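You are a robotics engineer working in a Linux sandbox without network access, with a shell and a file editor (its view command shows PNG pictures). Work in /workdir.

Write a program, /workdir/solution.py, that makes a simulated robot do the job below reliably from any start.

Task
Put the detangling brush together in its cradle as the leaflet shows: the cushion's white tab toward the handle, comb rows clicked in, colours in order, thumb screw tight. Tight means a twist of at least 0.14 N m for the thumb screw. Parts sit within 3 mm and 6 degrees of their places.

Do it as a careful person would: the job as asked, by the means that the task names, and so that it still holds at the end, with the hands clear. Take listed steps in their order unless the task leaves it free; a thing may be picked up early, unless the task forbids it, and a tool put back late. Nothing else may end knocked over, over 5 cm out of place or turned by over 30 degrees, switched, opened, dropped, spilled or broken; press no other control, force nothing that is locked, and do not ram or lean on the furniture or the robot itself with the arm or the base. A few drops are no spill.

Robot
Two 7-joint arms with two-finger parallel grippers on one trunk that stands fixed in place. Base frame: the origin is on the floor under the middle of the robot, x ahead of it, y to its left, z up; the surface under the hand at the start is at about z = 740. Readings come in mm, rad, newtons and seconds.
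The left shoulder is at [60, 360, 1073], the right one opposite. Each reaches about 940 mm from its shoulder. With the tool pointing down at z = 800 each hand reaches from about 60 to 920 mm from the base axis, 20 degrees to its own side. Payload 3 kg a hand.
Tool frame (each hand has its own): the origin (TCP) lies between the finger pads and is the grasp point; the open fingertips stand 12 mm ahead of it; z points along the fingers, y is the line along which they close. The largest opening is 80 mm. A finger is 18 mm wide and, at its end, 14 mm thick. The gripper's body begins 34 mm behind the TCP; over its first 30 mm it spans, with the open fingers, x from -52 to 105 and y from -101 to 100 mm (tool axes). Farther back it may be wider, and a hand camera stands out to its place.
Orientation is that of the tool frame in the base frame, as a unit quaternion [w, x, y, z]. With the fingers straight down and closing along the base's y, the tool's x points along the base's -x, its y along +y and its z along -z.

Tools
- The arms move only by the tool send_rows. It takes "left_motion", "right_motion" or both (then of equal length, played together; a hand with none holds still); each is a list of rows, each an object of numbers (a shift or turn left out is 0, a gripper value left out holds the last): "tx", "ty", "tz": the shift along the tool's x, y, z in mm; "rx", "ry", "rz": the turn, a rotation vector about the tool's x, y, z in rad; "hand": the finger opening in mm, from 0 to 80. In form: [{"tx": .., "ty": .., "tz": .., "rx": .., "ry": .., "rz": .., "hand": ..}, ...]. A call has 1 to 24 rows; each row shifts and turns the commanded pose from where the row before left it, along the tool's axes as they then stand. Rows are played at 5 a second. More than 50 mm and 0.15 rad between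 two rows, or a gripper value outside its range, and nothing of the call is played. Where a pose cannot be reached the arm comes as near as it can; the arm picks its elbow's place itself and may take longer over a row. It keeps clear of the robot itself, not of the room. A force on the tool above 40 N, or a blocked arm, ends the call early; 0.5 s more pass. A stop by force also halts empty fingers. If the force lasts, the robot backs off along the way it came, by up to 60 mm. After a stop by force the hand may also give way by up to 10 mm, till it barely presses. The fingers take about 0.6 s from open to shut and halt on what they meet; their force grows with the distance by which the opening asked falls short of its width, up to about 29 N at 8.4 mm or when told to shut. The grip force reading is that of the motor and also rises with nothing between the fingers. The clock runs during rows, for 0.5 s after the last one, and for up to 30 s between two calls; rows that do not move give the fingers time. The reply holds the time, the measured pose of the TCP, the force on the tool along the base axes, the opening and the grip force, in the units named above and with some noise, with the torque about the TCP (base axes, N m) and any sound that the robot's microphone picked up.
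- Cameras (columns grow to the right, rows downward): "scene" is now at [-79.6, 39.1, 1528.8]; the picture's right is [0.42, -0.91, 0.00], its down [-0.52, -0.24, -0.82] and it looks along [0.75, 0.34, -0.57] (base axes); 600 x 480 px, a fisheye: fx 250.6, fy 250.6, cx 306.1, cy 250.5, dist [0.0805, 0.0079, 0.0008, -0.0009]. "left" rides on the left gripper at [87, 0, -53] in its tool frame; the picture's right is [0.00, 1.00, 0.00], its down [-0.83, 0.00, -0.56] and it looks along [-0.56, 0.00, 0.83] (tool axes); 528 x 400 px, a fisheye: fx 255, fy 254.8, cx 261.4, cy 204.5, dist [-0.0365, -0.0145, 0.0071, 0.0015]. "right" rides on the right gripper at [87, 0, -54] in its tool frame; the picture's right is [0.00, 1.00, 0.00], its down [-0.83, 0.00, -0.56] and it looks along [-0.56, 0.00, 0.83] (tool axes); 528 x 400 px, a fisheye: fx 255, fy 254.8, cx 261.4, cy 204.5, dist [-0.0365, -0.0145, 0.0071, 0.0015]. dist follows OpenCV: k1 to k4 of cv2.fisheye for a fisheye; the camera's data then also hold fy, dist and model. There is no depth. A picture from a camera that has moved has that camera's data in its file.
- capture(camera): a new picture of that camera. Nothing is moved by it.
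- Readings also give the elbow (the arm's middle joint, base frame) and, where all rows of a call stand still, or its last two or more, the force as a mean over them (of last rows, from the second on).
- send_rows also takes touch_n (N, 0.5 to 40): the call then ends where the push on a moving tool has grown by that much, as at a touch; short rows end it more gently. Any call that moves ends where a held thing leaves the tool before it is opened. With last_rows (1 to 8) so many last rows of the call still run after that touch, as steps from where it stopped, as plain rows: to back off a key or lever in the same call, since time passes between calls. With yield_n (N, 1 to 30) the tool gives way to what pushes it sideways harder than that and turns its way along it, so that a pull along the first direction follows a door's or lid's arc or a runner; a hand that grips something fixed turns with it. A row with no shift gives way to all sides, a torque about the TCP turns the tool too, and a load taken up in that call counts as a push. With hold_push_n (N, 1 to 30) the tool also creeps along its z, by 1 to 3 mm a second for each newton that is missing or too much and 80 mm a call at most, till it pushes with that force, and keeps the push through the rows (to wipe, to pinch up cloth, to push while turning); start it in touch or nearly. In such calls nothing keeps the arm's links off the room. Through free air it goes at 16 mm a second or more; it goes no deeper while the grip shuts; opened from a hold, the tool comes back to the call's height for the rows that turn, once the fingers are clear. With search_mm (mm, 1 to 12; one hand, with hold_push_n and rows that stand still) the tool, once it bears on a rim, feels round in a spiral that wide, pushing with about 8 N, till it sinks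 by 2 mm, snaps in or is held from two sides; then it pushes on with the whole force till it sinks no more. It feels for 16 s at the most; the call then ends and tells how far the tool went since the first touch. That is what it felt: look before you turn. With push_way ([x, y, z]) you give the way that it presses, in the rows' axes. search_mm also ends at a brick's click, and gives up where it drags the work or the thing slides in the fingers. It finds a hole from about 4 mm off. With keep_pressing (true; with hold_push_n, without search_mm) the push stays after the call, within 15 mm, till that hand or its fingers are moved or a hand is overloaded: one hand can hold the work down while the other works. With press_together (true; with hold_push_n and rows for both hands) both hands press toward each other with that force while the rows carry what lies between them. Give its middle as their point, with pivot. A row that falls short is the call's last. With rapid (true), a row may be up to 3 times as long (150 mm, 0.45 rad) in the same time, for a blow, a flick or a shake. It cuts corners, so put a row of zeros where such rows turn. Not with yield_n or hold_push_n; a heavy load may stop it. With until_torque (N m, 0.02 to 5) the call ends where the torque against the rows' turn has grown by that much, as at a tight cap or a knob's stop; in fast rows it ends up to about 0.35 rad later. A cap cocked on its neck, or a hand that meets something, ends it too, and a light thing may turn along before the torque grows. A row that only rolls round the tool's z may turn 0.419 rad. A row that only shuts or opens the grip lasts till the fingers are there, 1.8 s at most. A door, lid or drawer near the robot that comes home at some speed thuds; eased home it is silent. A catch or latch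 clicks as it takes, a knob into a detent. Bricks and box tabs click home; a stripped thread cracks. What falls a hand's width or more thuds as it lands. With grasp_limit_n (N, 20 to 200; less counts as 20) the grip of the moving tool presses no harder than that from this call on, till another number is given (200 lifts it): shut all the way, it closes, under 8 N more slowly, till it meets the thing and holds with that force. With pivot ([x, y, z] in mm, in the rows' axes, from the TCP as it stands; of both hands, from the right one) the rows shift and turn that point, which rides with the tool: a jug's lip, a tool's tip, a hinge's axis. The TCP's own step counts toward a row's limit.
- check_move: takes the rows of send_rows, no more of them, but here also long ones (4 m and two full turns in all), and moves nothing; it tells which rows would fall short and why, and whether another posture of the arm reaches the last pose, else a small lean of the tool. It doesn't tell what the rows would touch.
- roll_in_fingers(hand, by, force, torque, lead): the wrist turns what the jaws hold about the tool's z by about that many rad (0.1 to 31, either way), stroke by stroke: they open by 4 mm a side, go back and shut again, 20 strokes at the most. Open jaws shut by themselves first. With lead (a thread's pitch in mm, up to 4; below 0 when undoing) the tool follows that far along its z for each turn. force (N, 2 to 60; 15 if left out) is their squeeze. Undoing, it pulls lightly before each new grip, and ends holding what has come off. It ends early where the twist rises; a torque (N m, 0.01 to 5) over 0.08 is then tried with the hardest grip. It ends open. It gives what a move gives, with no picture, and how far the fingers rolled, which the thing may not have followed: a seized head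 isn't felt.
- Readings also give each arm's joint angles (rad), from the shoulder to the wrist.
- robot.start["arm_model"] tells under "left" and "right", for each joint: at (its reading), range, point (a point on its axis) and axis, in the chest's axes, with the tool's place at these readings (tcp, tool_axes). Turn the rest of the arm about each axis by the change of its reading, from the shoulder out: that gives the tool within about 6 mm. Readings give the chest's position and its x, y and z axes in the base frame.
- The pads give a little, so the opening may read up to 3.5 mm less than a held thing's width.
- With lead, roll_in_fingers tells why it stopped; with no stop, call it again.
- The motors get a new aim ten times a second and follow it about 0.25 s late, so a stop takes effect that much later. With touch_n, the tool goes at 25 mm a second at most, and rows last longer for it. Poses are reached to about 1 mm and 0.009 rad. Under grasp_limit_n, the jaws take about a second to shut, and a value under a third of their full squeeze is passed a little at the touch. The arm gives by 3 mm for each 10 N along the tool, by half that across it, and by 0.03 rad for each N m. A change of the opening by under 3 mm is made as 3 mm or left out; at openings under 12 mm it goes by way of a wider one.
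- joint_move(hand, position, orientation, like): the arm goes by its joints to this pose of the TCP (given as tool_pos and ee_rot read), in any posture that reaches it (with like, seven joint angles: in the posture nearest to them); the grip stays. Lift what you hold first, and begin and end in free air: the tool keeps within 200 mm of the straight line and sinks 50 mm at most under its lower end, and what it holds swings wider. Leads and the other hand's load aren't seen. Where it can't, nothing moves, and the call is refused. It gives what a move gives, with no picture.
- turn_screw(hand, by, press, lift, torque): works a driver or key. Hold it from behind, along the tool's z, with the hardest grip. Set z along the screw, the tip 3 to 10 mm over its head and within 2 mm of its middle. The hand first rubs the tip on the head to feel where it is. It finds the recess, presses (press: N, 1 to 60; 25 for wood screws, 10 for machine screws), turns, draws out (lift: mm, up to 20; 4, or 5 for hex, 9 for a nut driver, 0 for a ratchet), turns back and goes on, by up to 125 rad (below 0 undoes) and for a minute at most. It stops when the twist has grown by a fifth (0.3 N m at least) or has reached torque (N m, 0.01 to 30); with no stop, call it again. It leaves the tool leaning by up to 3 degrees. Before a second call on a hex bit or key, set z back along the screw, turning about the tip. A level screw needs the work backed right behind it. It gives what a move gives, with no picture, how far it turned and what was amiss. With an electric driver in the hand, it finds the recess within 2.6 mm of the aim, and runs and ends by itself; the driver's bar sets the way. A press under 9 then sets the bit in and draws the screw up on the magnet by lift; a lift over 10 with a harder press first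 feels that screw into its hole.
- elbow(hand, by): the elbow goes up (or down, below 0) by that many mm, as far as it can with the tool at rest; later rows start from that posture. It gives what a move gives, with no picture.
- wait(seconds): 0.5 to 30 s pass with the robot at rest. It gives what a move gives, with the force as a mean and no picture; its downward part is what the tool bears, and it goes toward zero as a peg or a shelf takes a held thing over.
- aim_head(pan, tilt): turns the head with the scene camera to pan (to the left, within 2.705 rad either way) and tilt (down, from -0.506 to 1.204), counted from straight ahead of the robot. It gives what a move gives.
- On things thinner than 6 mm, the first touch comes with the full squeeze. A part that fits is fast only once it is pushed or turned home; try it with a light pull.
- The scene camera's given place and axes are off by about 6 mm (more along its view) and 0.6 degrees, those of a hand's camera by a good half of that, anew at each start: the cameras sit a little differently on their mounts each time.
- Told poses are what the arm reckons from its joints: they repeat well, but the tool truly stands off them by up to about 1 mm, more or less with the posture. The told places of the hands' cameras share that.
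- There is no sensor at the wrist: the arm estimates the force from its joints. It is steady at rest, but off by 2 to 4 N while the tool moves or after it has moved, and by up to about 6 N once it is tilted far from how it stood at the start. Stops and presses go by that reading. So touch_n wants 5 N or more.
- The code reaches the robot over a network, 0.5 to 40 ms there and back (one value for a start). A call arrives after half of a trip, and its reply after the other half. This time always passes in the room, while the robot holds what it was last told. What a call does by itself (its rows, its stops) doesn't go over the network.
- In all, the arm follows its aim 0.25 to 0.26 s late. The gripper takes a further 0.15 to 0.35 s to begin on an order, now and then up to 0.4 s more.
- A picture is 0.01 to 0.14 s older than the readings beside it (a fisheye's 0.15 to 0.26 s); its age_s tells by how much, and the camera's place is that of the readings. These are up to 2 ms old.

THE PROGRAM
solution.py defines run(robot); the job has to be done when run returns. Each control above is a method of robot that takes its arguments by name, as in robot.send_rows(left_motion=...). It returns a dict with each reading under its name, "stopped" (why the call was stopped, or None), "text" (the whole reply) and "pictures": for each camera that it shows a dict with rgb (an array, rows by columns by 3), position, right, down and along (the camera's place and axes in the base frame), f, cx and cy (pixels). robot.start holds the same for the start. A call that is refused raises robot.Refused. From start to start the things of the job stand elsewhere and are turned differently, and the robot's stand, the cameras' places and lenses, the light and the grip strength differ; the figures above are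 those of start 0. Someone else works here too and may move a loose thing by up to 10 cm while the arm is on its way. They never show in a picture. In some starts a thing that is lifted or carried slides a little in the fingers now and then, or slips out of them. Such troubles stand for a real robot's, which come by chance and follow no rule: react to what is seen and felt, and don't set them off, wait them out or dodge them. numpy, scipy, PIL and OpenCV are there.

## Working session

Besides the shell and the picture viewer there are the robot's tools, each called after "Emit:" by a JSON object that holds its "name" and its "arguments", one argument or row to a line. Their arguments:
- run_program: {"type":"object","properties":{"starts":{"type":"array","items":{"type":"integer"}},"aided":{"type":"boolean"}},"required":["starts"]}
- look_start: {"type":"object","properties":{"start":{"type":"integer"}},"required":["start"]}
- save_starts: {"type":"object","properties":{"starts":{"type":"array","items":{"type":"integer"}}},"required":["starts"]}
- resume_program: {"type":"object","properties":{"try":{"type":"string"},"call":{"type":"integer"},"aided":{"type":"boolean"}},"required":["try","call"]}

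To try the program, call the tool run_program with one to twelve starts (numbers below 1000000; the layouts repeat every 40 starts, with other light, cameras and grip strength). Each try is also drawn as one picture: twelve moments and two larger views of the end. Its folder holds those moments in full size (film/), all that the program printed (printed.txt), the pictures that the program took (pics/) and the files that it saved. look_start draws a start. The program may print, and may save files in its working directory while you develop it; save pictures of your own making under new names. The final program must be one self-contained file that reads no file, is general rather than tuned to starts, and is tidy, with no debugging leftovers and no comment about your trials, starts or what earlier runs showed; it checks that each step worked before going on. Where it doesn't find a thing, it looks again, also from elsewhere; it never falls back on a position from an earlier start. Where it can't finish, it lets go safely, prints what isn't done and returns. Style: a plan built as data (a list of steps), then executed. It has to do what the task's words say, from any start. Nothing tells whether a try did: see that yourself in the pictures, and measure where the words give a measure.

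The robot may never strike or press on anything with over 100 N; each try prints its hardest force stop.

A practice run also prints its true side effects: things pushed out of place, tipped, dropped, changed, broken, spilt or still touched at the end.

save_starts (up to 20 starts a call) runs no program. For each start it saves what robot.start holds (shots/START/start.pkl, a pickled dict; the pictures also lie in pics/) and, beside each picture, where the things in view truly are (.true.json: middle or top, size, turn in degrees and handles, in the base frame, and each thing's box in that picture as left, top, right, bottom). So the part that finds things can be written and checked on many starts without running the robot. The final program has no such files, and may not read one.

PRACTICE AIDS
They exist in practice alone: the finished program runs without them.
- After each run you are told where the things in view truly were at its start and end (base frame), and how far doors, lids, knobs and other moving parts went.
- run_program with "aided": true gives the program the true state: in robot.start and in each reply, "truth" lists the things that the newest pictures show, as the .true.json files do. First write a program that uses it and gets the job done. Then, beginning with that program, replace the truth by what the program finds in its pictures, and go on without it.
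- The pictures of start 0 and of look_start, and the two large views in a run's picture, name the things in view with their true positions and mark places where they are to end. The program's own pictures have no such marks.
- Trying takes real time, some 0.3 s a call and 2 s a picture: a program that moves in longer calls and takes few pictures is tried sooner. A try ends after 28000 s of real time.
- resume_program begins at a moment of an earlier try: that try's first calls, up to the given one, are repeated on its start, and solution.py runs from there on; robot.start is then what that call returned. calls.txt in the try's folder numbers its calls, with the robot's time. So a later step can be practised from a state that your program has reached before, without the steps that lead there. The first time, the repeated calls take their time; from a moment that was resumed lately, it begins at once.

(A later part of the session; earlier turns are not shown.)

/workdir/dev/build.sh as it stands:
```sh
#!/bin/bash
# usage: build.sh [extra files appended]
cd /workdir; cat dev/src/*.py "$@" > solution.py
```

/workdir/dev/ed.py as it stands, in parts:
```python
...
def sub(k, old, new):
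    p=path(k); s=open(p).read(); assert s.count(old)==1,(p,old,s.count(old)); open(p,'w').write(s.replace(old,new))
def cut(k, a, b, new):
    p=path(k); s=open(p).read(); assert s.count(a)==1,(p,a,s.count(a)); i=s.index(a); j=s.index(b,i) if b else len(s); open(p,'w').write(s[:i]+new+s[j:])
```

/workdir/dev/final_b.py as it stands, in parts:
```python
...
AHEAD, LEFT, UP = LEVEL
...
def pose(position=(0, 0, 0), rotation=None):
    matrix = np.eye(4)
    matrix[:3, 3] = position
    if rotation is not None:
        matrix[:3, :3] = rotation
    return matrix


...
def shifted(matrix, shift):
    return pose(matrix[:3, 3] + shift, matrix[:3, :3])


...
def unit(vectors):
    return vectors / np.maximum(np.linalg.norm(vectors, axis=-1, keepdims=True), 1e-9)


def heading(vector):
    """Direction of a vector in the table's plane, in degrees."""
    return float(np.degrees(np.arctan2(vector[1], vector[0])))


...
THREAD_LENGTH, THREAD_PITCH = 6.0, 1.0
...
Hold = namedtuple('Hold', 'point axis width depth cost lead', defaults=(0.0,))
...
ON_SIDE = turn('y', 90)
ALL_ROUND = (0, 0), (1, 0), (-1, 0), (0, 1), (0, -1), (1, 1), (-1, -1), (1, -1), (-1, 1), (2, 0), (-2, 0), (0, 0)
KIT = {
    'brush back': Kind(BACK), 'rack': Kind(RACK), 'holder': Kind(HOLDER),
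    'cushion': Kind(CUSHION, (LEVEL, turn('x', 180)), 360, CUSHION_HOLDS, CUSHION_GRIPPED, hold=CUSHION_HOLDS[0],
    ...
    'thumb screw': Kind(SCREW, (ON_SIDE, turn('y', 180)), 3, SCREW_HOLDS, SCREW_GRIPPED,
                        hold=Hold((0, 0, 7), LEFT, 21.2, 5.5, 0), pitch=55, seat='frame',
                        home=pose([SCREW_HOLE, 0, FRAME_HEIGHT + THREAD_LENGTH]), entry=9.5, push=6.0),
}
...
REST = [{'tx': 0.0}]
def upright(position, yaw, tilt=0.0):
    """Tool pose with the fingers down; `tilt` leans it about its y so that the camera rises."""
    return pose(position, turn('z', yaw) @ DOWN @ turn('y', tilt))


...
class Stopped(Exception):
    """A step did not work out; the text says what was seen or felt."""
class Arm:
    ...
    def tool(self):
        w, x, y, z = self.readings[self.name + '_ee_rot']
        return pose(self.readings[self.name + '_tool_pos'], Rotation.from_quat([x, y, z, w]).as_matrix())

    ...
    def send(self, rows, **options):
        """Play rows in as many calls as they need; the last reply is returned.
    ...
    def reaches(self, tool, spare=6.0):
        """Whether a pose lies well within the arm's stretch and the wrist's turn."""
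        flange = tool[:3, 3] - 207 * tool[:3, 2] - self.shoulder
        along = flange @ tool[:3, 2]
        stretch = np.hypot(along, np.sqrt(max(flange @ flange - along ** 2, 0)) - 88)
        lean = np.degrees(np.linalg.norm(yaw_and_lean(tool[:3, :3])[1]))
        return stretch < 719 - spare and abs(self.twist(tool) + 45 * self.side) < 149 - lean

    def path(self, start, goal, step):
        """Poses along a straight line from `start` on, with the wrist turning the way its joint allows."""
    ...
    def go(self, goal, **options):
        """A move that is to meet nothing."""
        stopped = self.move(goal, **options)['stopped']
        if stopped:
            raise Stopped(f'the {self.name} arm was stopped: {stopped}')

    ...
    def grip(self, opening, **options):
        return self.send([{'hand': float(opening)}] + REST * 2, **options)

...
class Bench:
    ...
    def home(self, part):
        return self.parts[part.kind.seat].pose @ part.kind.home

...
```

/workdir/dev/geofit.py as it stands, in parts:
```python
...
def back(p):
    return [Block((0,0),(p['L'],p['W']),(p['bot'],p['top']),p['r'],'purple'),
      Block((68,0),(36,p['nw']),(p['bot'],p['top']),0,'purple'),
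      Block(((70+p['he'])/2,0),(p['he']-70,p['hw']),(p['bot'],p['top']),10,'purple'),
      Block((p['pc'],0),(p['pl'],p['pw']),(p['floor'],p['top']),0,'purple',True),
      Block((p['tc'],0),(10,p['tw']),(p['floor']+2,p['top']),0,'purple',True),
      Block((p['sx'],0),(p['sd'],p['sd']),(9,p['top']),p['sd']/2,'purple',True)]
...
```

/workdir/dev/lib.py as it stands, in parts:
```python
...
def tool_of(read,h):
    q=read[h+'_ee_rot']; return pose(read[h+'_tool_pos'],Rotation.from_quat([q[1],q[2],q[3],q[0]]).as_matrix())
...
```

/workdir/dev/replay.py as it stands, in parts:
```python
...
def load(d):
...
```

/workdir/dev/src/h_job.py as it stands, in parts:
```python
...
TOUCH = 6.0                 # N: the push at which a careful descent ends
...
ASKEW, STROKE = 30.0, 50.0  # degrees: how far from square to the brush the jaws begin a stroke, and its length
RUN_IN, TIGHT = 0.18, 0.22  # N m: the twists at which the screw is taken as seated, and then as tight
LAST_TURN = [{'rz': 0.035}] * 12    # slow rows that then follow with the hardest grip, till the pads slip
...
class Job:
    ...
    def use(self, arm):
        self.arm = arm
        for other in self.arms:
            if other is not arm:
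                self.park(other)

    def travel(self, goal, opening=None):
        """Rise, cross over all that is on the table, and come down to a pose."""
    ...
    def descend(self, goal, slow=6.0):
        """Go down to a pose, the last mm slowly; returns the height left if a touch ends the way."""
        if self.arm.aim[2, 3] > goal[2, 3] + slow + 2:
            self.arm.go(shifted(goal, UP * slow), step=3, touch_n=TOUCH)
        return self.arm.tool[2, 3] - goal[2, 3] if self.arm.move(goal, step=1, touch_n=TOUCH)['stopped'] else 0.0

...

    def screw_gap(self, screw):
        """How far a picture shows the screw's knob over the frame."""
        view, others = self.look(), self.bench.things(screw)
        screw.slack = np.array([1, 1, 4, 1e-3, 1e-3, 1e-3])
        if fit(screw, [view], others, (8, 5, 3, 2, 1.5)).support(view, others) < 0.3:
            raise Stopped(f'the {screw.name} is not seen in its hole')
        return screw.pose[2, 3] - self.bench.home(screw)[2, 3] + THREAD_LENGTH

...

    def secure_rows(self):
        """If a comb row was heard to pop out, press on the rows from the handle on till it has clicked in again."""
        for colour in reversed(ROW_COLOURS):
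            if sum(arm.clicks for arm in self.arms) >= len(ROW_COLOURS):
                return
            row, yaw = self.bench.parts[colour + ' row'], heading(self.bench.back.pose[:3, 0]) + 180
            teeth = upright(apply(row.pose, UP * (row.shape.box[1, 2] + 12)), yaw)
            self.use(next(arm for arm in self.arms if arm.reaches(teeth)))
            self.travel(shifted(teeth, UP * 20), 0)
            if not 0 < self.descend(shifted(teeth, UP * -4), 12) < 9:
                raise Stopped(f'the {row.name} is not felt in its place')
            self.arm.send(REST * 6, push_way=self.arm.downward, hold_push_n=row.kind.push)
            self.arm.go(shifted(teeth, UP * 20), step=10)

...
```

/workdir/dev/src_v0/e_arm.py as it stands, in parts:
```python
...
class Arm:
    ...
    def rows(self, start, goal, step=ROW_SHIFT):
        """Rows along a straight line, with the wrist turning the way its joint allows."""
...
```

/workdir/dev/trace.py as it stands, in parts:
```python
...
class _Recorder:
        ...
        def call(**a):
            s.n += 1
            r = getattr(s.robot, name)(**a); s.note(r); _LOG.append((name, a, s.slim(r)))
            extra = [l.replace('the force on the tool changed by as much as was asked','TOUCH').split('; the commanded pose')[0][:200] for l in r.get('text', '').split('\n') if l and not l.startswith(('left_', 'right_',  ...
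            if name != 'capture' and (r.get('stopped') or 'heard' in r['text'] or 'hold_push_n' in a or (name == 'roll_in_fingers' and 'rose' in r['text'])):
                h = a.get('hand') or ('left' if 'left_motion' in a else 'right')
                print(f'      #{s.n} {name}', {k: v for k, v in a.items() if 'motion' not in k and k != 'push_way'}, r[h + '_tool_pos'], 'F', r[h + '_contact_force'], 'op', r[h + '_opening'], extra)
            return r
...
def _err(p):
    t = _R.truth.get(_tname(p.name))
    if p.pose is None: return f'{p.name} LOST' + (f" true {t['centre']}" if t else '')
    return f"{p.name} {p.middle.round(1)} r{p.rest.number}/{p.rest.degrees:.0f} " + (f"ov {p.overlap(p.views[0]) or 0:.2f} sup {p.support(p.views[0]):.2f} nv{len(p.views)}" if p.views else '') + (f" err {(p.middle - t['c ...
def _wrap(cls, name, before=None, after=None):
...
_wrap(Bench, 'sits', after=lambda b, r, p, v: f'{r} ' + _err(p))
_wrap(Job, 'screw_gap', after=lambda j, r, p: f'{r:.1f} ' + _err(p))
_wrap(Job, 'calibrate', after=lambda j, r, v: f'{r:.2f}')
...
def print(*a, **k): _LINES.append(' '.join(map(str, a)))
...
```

```bash
cd /workdir && cat > dev/aimstats.py <<'EOF'
from replay import *
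import re
for d in sorted(glob.glob('runs/02[5-9]_start*')+glob.glob('runs/031_*')+glob.glob('runs/03[5-9]_*')):
    if not os.path.exists(d+'/trace.txt'): continue
    T=open(d+'/trace.txt').read().split('\n'); L=None; part=None; S=[]
    for l in T:
        m=re.search(r'approach fit .* lean \d+ (\w+) ',l)
        if m: part=m.group(1); S=[]
        m=re.search(r'sight: inhand \[(.*?)\] \[(.*?)\] back \[(.*?)\] seat \[(.*?)\] home \[(.*?)\]',l)
        if m: S.append([np.array(g.split(),float) for g in m.groups()])
        m=re.search(r'#(\d+) send_rows .*hold_push_n',l)
        if m and part=='thumb' and S:
            L=L or pickle.load(open(d+'/log.pkl','rb')); name,a,r=L[int(m.group(1))]; h='left' if 'left_motion' in a else 'right'
            t=tool_of(r,h); f=unit(t[:3,2]*(1,1,0)); s=np.cross(UP,f); e=t[:3,3]-S[-1][4]; e1=t[:3,3]-S[0][4]
            print(d[5:].ljust(13),h[0],f'hd {heading(f):5.0f}','search' if 'search_mm' in a else 'push  ',f'fwd {e@f:5.1f} side {e@s:5.1f} z {e[2]:5.1f} | 1st fwd {e1@f:5.1f} side {e1@s:5.1f} | pitch {S[0][1][1]:5.1f} {S[1][1][1]:5.1f} inhand',S[0][0].round(1),S[1][0].round(1),'back',S[0][2].round(1),S[1][2].round(1)); S=[]
EOF
./py dev/aimstats.py
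```

```text
025_start48   r hd    90 push   fwd  -0.8 side   0.1 z  -0.8 | 1st fwd  -0.9 side   0.4 | pitch   0.5  -1.7 inhand [1.1 1.5 0.5] [0.9 0.1 0.4] back [-0.9  0. ] [ 0.  -0.2]
025_start50   r hd    91 push   fwd   0.0 side   0.2 z  -1.3 | 1st fwd  -0.3 side   0.7 | pitch   1.2  -3.3 inhand [0.5 1.2 1.8] [0.7 0.1 0.5] back [-1.3 -0.4] [-0. -0.]
025_start51   r hd    89 push   fwd   0.4 side  -0.7 z   1.7 | 1st fwd   1.0 side  -0.8 | pitch  -1.2  -0.9 inhand [ 0.7  0.8 -0.4] [ 0.2  0.  -0.1] back [-0.   0.7] [ 0.1 -0.1]
025_start52   r hd    88 push   fwd  -0.5 side  -1.0 z   1.9 | 1st fwd   0.3 side  -0.8 | pitch   0.7  -0.4 inhand [ 0.7 -0.4  0.4] [ 0.3 -0.1 -0.1] back [-0.6  0.4] [-0.1 -0.2]
025_start53   r hd    88 search fwd  -2.8 side  -1.0 z  -1.9 | 1st fwd  -1.1 side  -0.4 | pitch   0.4  -3.4 inhand [ 1.   0.2 -0.9] [ 1.2 -0.   1.2] back [-0.  -0.1] [-0.  -0.4]
025_start54   r hd    90 push   fwd  -1.2 side   0.2 z  -0.5 | 1st fwd   1.1 side   0.7 | pitch   2.4   0.2 inhand [ 1.3  1.2 -0.3] [ 0.8 -0.  -0.6] back [-0.9  0.5] [ 0.2 -0.1]
025_start55   r hd    88 push   fwd  -1.1 side  -0.7 z  -0.2 | 1st fwd   1.6 side   0.9 | pitch   2.7   1.9 inhand [-0.3  0.   1. ] [ 0.2  0.1 -0.6] back [-0.4 -1.4] [0.5 0.9]
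025_start56   r hd    89 push   fwd   0.1 side  -0.4 z  -1.1 | 1st fwd   2.9 side  -1.7 | pitch  -1.9   1.7 inhand [-0.4  0.6  0.4] [ 0.8 -0.1 -0.4] back [ 0.6 -1.3] [-0.4  0.7]
025_start57   r hd    89 push   fwd  -0.1 side  -0.6 z  -1.7 | 1st fwd   1.5 side   0.0 | pitch  -1.8  -1.5 inhand [ 1.4 -0.4  0.2] [ 1.2 -0.1  0.4] back [ 0.6 -0.2] [-0.3  0. ]
025_start58   r hd    88 push   fwd  -0.8 side  -1.0 z  -0.6 | 1st fwd  -0.2 side  -1.2 | pitch   0.7  -0.6 inhand [0.3 0.8 0.6] [ 0.7 -0.3 -0.1] back [-0.   0.2] [ 0.3 -0.8]
025_start59   r hd    89 search fwd  -2.9 side  -0.4 z  -1.1 | 1st fwd   0.2 side  -0.5 | pitch   0.4   0.7 inhand [ 0.5 -0.1  0.1] [1.4 0.4 0. ] back [-0.2  0.8] [0.3 0.7]
026_start49   r hd    87 search fwd  -3.5 side   0.4 z  -1.8 | 1st fwd  -1.6 side   1.2 | pitch   0.2  -3.9 inhand [-0.3 -0.3 -0.4] [1.8 0.5 0.9] back [-0.4  1.2] [ 0.6 -0.4]
026_start60   r hd    89 push   fwd   0.2 side  -0.2 z  -0.9 | 1st fwd   0.7 side  -0.1 | pitch   3.7   0.2 inhand [-0.2  0.3  0.3] [0.4 0.4 0.2] back [-0.  0.] [ 0.3 -0.8]
026_start61   r hd    92 push   fwd  -0.3 side  -0.6 z   1.2 | 1st fwd   0.1 side  -0.2 | pitch  -0.4  -0.8 inhand [ 0.2 -0.2  1.2] [0.2 0.1 0.2] back [1.1 0.8] [ 0.2 -0.7]
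026_start62   r hd    91 push   fwd  -0.3 side   0.3 z  -0.4 | 1st fwd  -0.2 side   0.3 | pitch   3.8   0.7 inhand [-0.5  1.2  0.2] [-0.5 -0.2 -0.1] back [1.  0.7] [-0.7  0.8]
026_start63   r hd    90 push   fwd   0.5 side  -0.1 z  -0.5 | 1st fwd  -0.8 side   0.3 | pitch   2.4  -0.8 inhand [-0.4 -0.4  0.8] [-0.2  0.1  0.2] back [-1.   1.3] [-0.2 -1. ]
026_start64   r hd    91 push   fwd  -1.3 side  -0.5 z  -0.8 | 1st fwd  -0.6 side  -1.1 | pitch   0.7  -1.3 inhand [ 0.  -0.9  0.4] [ 0.8 -0.2  0.7] back [-0.2  1. ] [ 0.5 -0.2]
026_start65   r hd    89 push   fwd   0.1 side   0.0 z   1.0 | 1st fwd   1.6 side   0.8 | pitch   0.6  -3.0 inhand [ 0.1  0.3 -0.8] [ 1.2 -0.1  0.5] back [ 0.3 -0. ] [0.4 0.4]
026_start66   r hd    92 search fwd  -0.8 side   0.6 z   1.8 | 1st fwd  -0.2 side   0.4 | pitch   0.3  -0.3 inhand [0.5 0.8 1.5] [ 1.2 -1.1  0.2] back [-0.   0.9] [-0.1  0. ]
026_start67   r hd    89 search fwd  -2.5 side   2.9 z   0.4 | 1st fwd  -1.0 side   3.6 | pitch  -0.4  -3.3 inhand [ 1.2  1.2 -0.3] [ 1.2 -0.   0.7] back [-0.4 -0.2] [ 0.  -0.2]
026_start68   r hd    90 search fwd  -2.5 side   2.2 z   0.8 | 1st fwd  -0.4 side   2.8 | pitch   1.0  -4.1 inhand [0.9 0.4 0.7] [ 1.6 -0.4  0.4] back [0.4 0.7] [-0.4 -0.4]
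026_start69   r hd    89 push   fwd  -0.9 side  -0.1 z  -0.5 | 1st fwd  -1.2 side  -0.4 | pitch   2.1   0.8 inhand [1.  1.  2.2] [ 0.1 -0.6  0.2] back [0.1 0.2] [ 0.1 -1.1]
026_start70   r hd    89 push   fwd   0.9 side  -0.2 z  -1.3 | 1st fwd   0.4 side   0.1 | pitch   0.6  -3.7 inhand [ 0.2 -0.  -0.5] [0.7 0.1 0.8] back [0.  0.3] [ 0.  -1.2]
027_start71   r hd    89 search fwd  -3.4 side   1.3 z  -1.7 | 1st fwd  -2.1 side   1.4 | pitch   0.3  -3.3 inhand [0.8 0.2 1.5] [ 1.1 -0.1  0.5] back [-0.6  0.4] [-0.1  0.1]
027_start72   r hd    89 push   fwd   0.3 side  -0.4 z  -1.6 | 1st fwd   2.2 side   0.9 | pitch  -3.2   2.0 inhand [0.2 0.5 1.6] [-0.2  0.1 -0.3] back [ 0.1 -1. ] [-0.5 -0. ]
027_start74   r hd    89 push   fwd   0.6 side  -0.4 z  -0.4 | 1st fwd   0.6 side  -0.6 | pitch   3.7  -0.5 inhand [ 0.4 -0.8 -0.4] [ 0.2 -0.2 -0. ] back [ 0.4 -0.7] [ 0.2 -0.4]
027_start80   r hd    89 search fwd  -3.6 side  -0.1 z  -0.4 | 1st fwd  -0.5 side   0.2 | pitch   1.4   1.2 inhand [ 1.2  0.1 -0.2] [1.  0.2 0.1] back [0.  1.2] [0.3 0.3]
027_start81   r hd    89 search fwd   1.4 side   2.2 z   1.9 | 1st fwd  -0.1 side   2.4 | pitch   0.8  -0.8 inhand [-0.6 -0.5  0.5] [-0.1  1.  -0.1] back [0.  0.5] [ 0.1 -1.8]
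027_start83   r hd    89 push   fwd   0.2 side  -0.2 z  -0.4 | 1st fwd   0.3 side   0.7 | pitch   0.1  -1.8 inhand [ 0.7 -0.8 -0.2] [ 1.3  0.8 -0.1] back [-0.6 -0.4] [-0.  -0.7]
027_start84   r hd    90 push   fwd   0.3 side   1.0 z  -0.4 | 1st fwd   0.1 side   0.5 | pitch   2.5  -0.2 inhand [-0.4 -1.3  0.4] [ 0.6 -0.6  0. ] back [-0.5  0.6] [ 0.3 -0.4]
027_start85   r hd    89 search fwd   1.9 side  -0.1 z  -1.5 | 1st fwd   0.8 side  -0.2 | pitch  -1.8  -0.4 inhand [ 0.  -0.6  1.4] [ 0.6 -0.2  0.3] back [-1.4 -0.8] [-0.1 -1.6]
027_start86   r hd    90 push   fwd   0.5 side  -1.0 z   1.3 | 1st fwd   1.7 side  -1.1 | pitch   1.6  -0.4 inhand [ 1.6 -0.1  1.2] [ 0.3 -0.1  0. ] back [-1.6  1.6] [0.2 0.1]
027_start87   r hd    89 push   fwd  -0.1 side  -0.0 z  -0.6 | 1st fwd   0.5 side  -0.7 | pitch   1.3  -0.2 inhand [ 0.8 -0.   1. ] [0.4 0.2 0.3] back [-0.4 -1.2] [0.6 0.7]
027_start89   r hd    90 push   fwd   1.3 side  -0.0 z   0.2 | 1st fwd   0.8 side   0.4 | pitch   1.5  -1.9 inhand [-0.  -1.2  0.1] [0.3 0.3 0.3] back [-1.2 -0.5] [ 0.3 -0.4]
029_start111  r hd    89 search fwd  -2.7 side  -1.3 z   8.3 | 1st fwd  -3.0 side  -1.2 | pitch  -0.7  -4.7 inhand [ 0.6 -0.1  1.2] [ 1.1 -0.2  1.4] back [0.3 0.6] [-0.   0.2]
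029_start111  r hd    90 search fwd  -1.8 side  -0.2 z  -0.9 | 1st fwd  -0.5 side  -0.1 | pitch   0.6  -2.2 inhand [1.1 0.5 1. ] [ 0.7 -0.1  0.5] back [ 0.5 -2.1] [0.3 0.2]
029_start122  r hd    90 push   fwd  -0.2 side   0.6 z  -0.9 | 1st fwd  -0.2 side   0.9 | pitch  -0.2  -0.8 inhand [ 1.1  0.4 -0.6] [ 0.7  0.4 -0.2] back [-0.6 -0.4] [ 0.4 -0.5]
029_start88   r hd    89 push   fwd  -0.7 side  -0.1 z  -1.7 | 1st fwd   0.9 side  -0.3 | pitch   0.8  -1.0 inhand [ 1.2 -0.5 -0.4] [ 1.8 -0.1  0.7] back [-0.6 -1. ] [-0.6 -0.1]
029_start90   r hd    91 push   fwd  -1.3 side   0.6 z  -0.1 | 1st fwd  -0.7 side   1.3 | pitch   2.4   0.6 inhand [ 0.  -0.3  0.7] [0.4 0.5 0.1] back [-1.1  0.8] [ 0.2 -0.1]
029_start91   r hd    89 search fwd  -3.8 side   0.5 z  -0.4 | 1st fwd  -2.4 side   1.0 | pitch  -1.1   3.5 inhand [1.8 0.1 0.7] [ 0.1  0.  -0.3] back [-1.1  1.3] [-0.   0.3]
029_start92   r hd    90 search fwd  -2.1 side  -0.7 z  -2.1 | 1st fwd  -0.2 side   1.0 | pitch  -1.8  -2.4 inhand [ 0.6 -0.6  1. ] [ 1.4 -0.7  0.6] back [-0.9 -1. ] [-0.1 -0.8]
029_start93   r hd    89 search fwd  -0.8 side  -1.2 z   0.2 | 1st fwd  -0.3 side   0.8 | pitch  -2.0   0.6 inhand [ 0.5 -0.1 -0.1] [ 0.4 -0.   0.1] back [-0.1 -0.7] [-0.8  0.4]
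029_start94   r hd    89 search fwd  -3.8 side   0.5 z  -0.6 | 1st fwd  -2.5 side   1.2 | pitch   3.2  -0.3 inhand [ 0.9 -1.   2.3] [ 1.   0.3 -0.1] back [-0.9  0.9] [0.1 0. ]
029_start95   r hd    90 search fwd   0.5 side  -0.7 z   2.0 | 1st fwd   1.6 side  -0.5 | pitch   1.2   0.2 inhand [ 0.2 -0.  -0. ] [ 0.8  0.  -0. ] back [ 0.1 -0.2] [-0.2 -0.2]
029_start96   r hd    88 search fwd  -0.8 side  -3.0 z   9.7 | 1st fwd   1.9 side  -2.9 | pitch  -0.0   1.0 inhand [0.7 0.  1.9] [ 0.5 -0.  -0.5] back [-0.3  0.1] [0.1 1.1]
029_start96   r hd    89 search fwd  -1.4 side  -0.9 z   0.9 | 1st fwd  -0.6 side  -0.9 | pitch   1.6  -3.6 inhand [0.6 0.8 1.6] [ 0.6 -0.3  0.5] back [-0.6 -2.7] [-0.3  0.7]
029_start97   r hd    89 push   fwd  -0.2 side   0.2 z  -0.4 | 1st fwd  -0.7 side   0.4 | pitch   2.0  -1.5 inhand [0.2 0.4 0.7] [ 0.5 -0.2 -0.3] back [-0.7 -0.4] [ 0.7 -0.6]
029_start99   r hd    90 push   fwd  -0.9 side   0.3 z  -1.2 | 1st fwd  -2.6 side   1.1 | pitch  -0.0   0.8 inhand [ 0.3 -0.3  0.7] [0.4 0.2 0.1] back [-0.6 -0.1] [ 0.1 -0.7]
031_start103  r hd    90 push   fwd   0.4 side   0.3 z  -0.7 | 1st fwd  -0.8 side   0.8 | pitch   1.0  -2.1 inhand [ 0.1  0.3 -0.1] [-0.  -0.2  0.5] back [-0.5  0.9] [ 0.  -0.4]
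031_start110  r hd    90 push   fwd  -0.0 side  -0.1 z  -1.2 | 1st fwd  -1.6 side   0.8 | pitch   1.0  -2.4 inhand [-0.8 -1.1  0.4] [0.7 0.4 0.3] back [-0.2 -0.4] [ 0.6 -0.5]
031_start112  r hd    89 push   fwd   0.1 side  -0.6 z  -0.5 | 1st fwd   0.5 side  -0.5 | pitch   1.5  -1.5 inhand [ 1.3  1.  -0.6] [ 1.  -0.3  0. ] back [-0.   0.1] [ 0.1 -0.5]
031_start113  r hd    91 push   fwd  -0.4 side  -0.2 z  -1.2 | 1st fwd  -0.3 side   0.0 | pitch  -0.2  -1.5 inhand [0.7 0.8 0.3] [0.5 0.2 0.5] back [-0.3  0.4] [ 0.4 -0.4]
031_start114  r hd    90 search fwd  -2.7 side  -0.9 z  -1.4 | 1st fwd  -0.8 side   0.1 | pitch   0.4  -0.6 inhand [ 0.1 -0.3  0.7] [0.5 0.6 0.1] back [0.  1.1] [0.2 0.6]
031_start115  r hd    89 push   fwd  -0.3 side  -1.0 z   1.1 | 1st fwd   1.9 side   0.3 | pitch  -0.7  -0.5 inhand [-0.7 -0.1  0.5] [ 0.6  0.2 -0. ] back [-1.  0.] [0.5 0.2]
031_start116  r hd    89 search fwd  -2.7 side  -0.8 z   8.7 | 1st fwd  -0.1 side  -0.3 | pitch  -0.1  -2.8 inhand [ 1.6 -2.1  0.7] [ 1.7 -0.1  0.2] back [-0.9 -0.1] [-0.  -0.1]
031_start117  r hd    89 search fwd  -1.3 side   0.1 z  -1.1 | 1st fwd  -0.9 side   0.9 | pitch  -0.9  -1.2 inhand [-0.  -0.6 -0.1] [ 0.6 -0.3  0.6] back [0.7 0.6] [ 0.4 -0.1]
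031_start118  r hd    89 push   fwd  -0.2 side  -0.1 z  -0.7 | 1st fwd   1.3 side  -0.5 | pitch   1.4   1.0 inhand [0.4 0.2 0.8] [ 0.1 -0.5  0.3] back [ 0.6 -1.5] [-0.3  1.2]
031_start119  r hd    89 push   fwd   0.4 side  -0.5 z   1.6 | 1st fwd   1.8 side  -0.2 | pitch  -0.9   2.8 inhand [ 1.3 -0.  -0.5] [ 0.4 -0.3 -0.2] back [0.4 0.7] [-0.4 -0. ]
031_start120  r hd    90 search fwd  -1.7 side  -0.3 z  -1.3 | 1st fwd  -0.2 side  -0.3 | pitch  -0.7  -0.1 inhand [ 0.8 -0.   1.2] [-0.3  0.   0.1] back [-0.8  0.1] [0.  1.5]
031_start121  r hd    90 push   fwd  -1.2 side  -0.8 z  -0.7 | 1st fwd  -0.6 side  -1.0 | pitch   1.4  -1.3 inhand [0.1 0.4 0.5] [ 0.3 -0.2 -0.1] back [-0.4  0.6] [-0.3  0.8]
```

```bash
cd /workdir && cp -r dev/src dev/src_v7 && cat > /tmp/e3.py <<'EOF'
from ed import sub, cut
sub('c', "(2, 0), (-2, 0), (0, 0)\n", "(2, 0), (-2, 0), (0, 0)\nLENGTHWISE = (1, 0), (2.5, 0), (-0.5, 0), (1, 0)\n")
sub('c', """                        hold=Hold((0, 0, 7), LEFT, 21.2, 5.5, 0), pitch=55, seat='frame',
""", """                        hold=Hold((0, 0, 7), LEFT, 21.2, 5.5, 0), pitch=55, seat='frame', probes=LENGTHWISE,
""")
cut('h', "    def screw_gap(self, screw):", "    def secure_rows(self):", '''    def screw_gap(self, seated):
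        """How far the shut fingers feel the knob to stand over the frame; they would turn it at this pose there."""
        knob = shifted(seated, UP * 8)
        self.travel(shifted(knob, UP * 20), 0)
        height = self.descend(shifted(knob, UP * -3), 12) - 3
        self.arm.go(shifted(knob, UP * 20), step=10)
        if height < -2:
            raise Stopped('the thumb screw is not felt in its hole')
        return height

    def tighten(self, name):
        """Turn the screw in by short strokes, which keep the fingers clear of the comb rows."""
        screw, yaw = self.bench.parts[name], heading(self.bench.back.pose[:3, 0]) + 180 + ASKEW
        seated = upright(self.bench.home(screw)[:3, 3] + UP * (16 - THREAD_LENGTH), yaw)
        self.use(next(arm for arm in self.arms if arm.reaches(seated)))
        left = min(self.screw_gap(seated), THREAD_LENGTH)
        self.arm.grip(33)
        self.arm.go(shifted(seated, UP * left), step=2, touch_n=TOUCH)
        twists = [RUN_IN, TIGHT]
        while twists and left > -THREAD_LENGTH:
            self.arm.go(shifted(seated, UP * max(left, 0.0)), opening=33)
            reply = self.arm.call('roll_in_fingers', hand=self.arm.name, by=float(np.radians(STROKE)), force=15,
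                                  torque=twists[0], lead=THREAD_PITCH)
            if 'twist at the wrist rose' in reply['text']:
                twists.pop(0)
            left -= THREAD_PITCH * STROKE / 360
        self.arm.go(shifted(seated, UP * max(left, 0.0)), opening=33)
        self.arm.grip(0)
        self.arm.send(LAST_TURN + REST * 2)
        self.arm.grip(33)
        self.arm.go(shifted(self.arm.aim, UP * 28), step=10)
        if self.screw_gap(seated) > 2 or twists:
            raise Stopped(f'the {name} is not down and tight')
        screw.pose = shifted(self.bench.home(screw), UP * -THREAD_LENGTH)

''')
sub('dev/trace.py', """_wrap(Job, 'screw_gap', after=lambda j, r, p: f'{r:.1f} ' + _err(p))""", """_wrap(Job, 'screw_gap', after=lambda j, r, p: f'{r:.1f} ' + _err(j.bench.parts['thumb screw']))
_wrap(Job, 'enters', after=lambda j, r, t, p: 'ok' if r else f'{p} z {j.arm.tool[2,3]-t[2,3]:.1f}')""")
EOF
./py /tmp/e3.py; awk 'length>120' dev/src/*.py; grep -n "def travel" -A20 dev/src/h_job.py | head -5; grep -n "class Relief" -A45 dev/src/g_plan.py
```

```text
41:    def travel(self, goal, opening=None):
42-        """Rise, cross over all that is on the table, and come down to a pose."""
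43-        arm = self.arm
44-        points = [GRIPPER_POINTS, finger_points(arm.opening), finger_points(opening or arm.opening)]
45-        if self.held:
16:class Relief:
17-    """A height map of the table with these things on it, in cells of a millimetre."""
18-    SIZE = np.array([800, 1500])
19-
20-    def __init__(self, bench, things, large=LOW_CLUTTER):
21-        self.origin = bench.back.middle[:2] - self.SIZE / 2
22-        heights = np.zeros(self.SIZE, np.float32)
23-        np.maximum.at(heights, self.cells(bench.clutter), np.where(bench.large, large, LOW_CLUTTER))
24-        heights = cv2.dilate(heights, np.ones((7, 7), np.uint8))
25-        behind = 6 - bench.before_leaflet(np.moveaxis(np.indices(self.SIZE), 0, -1) + self.origin)
26-        heights = np.maximum(heights, behind / np.tan(np.radians(LEAFLET_LEAN))).astype(np.float32) + bench.table
27-        for thing in things:
28-            points = thing.skin()
29-            np.maximum.at(heights, self.cells(points), points[:, 2] + 1)
30-        self.maps = {0: heights}
31-
32-    def cells(self, points):
33-        return tuple(np.clip(np.round(points[..., :2] - self.origin), 0, self.SIZE - 1).astype(int).T)
34-
35-    def clearance(self, points, margin):
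36-        """The least height of these points over whatever lies within `margin` of them."""
37-        if margin not in self.maps:
38-            span = np.arange(-int(margin), int(margin) + 1)
39-            self.maps[margin] = cv2.dilate(self.maps[0], (np.hypot(span, span[:, None]) <= margin).astype(np.uint8))
40-        return float((points[:, 2] - self.maps[margin][self.cells(points)]).min())
41-
42-    def room(self, tool, opening, margin):
43-        """How far the hand could sink from this pose."""
44-        return min(self.clearance(apply(tool, finger_points(opening)), margin),
45-                   self.clearance(apply(tool, GRIPPER_POINTS), max(margin, 8)))
46-
47-
48-def grasp_pose(where, hold, flip, pitch):
49-    """The tool's pose for a hold from above on a part at `where`; None if the hold's line is too steep."""
50-    across = flip * where[:3, :3] @ hold.axis
51-    if abs(across[2]) > 0.72:
52-        return None
53-    ahead = unit(np.cross(UP, across))
54-    down = np.cross(ahead, across)
55-    rotation = np.column_stack([ahead, across, down]) @ turn('y', pitch)
56-    touch = rotation @ (-9 * np.clip(pitch / 40, -1, 1), 0, 12)
57-    lowest = max(rotation @ (side * 9, 0, 12) @ down for side in (-1, 1))
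58-    sink = touch @ down - lowest + hold.depth
59-    return pose(apply(where, hold.point) + ahead * hold.lead - touch + down * sink, rotation)
60-
61-
```

```bash
cd /workdir && dev/build.sh dev/trace.py && python3 -c "import ast;ast.parse(open('/workdir/solution.py').read())"
```

```text
(no output)
```

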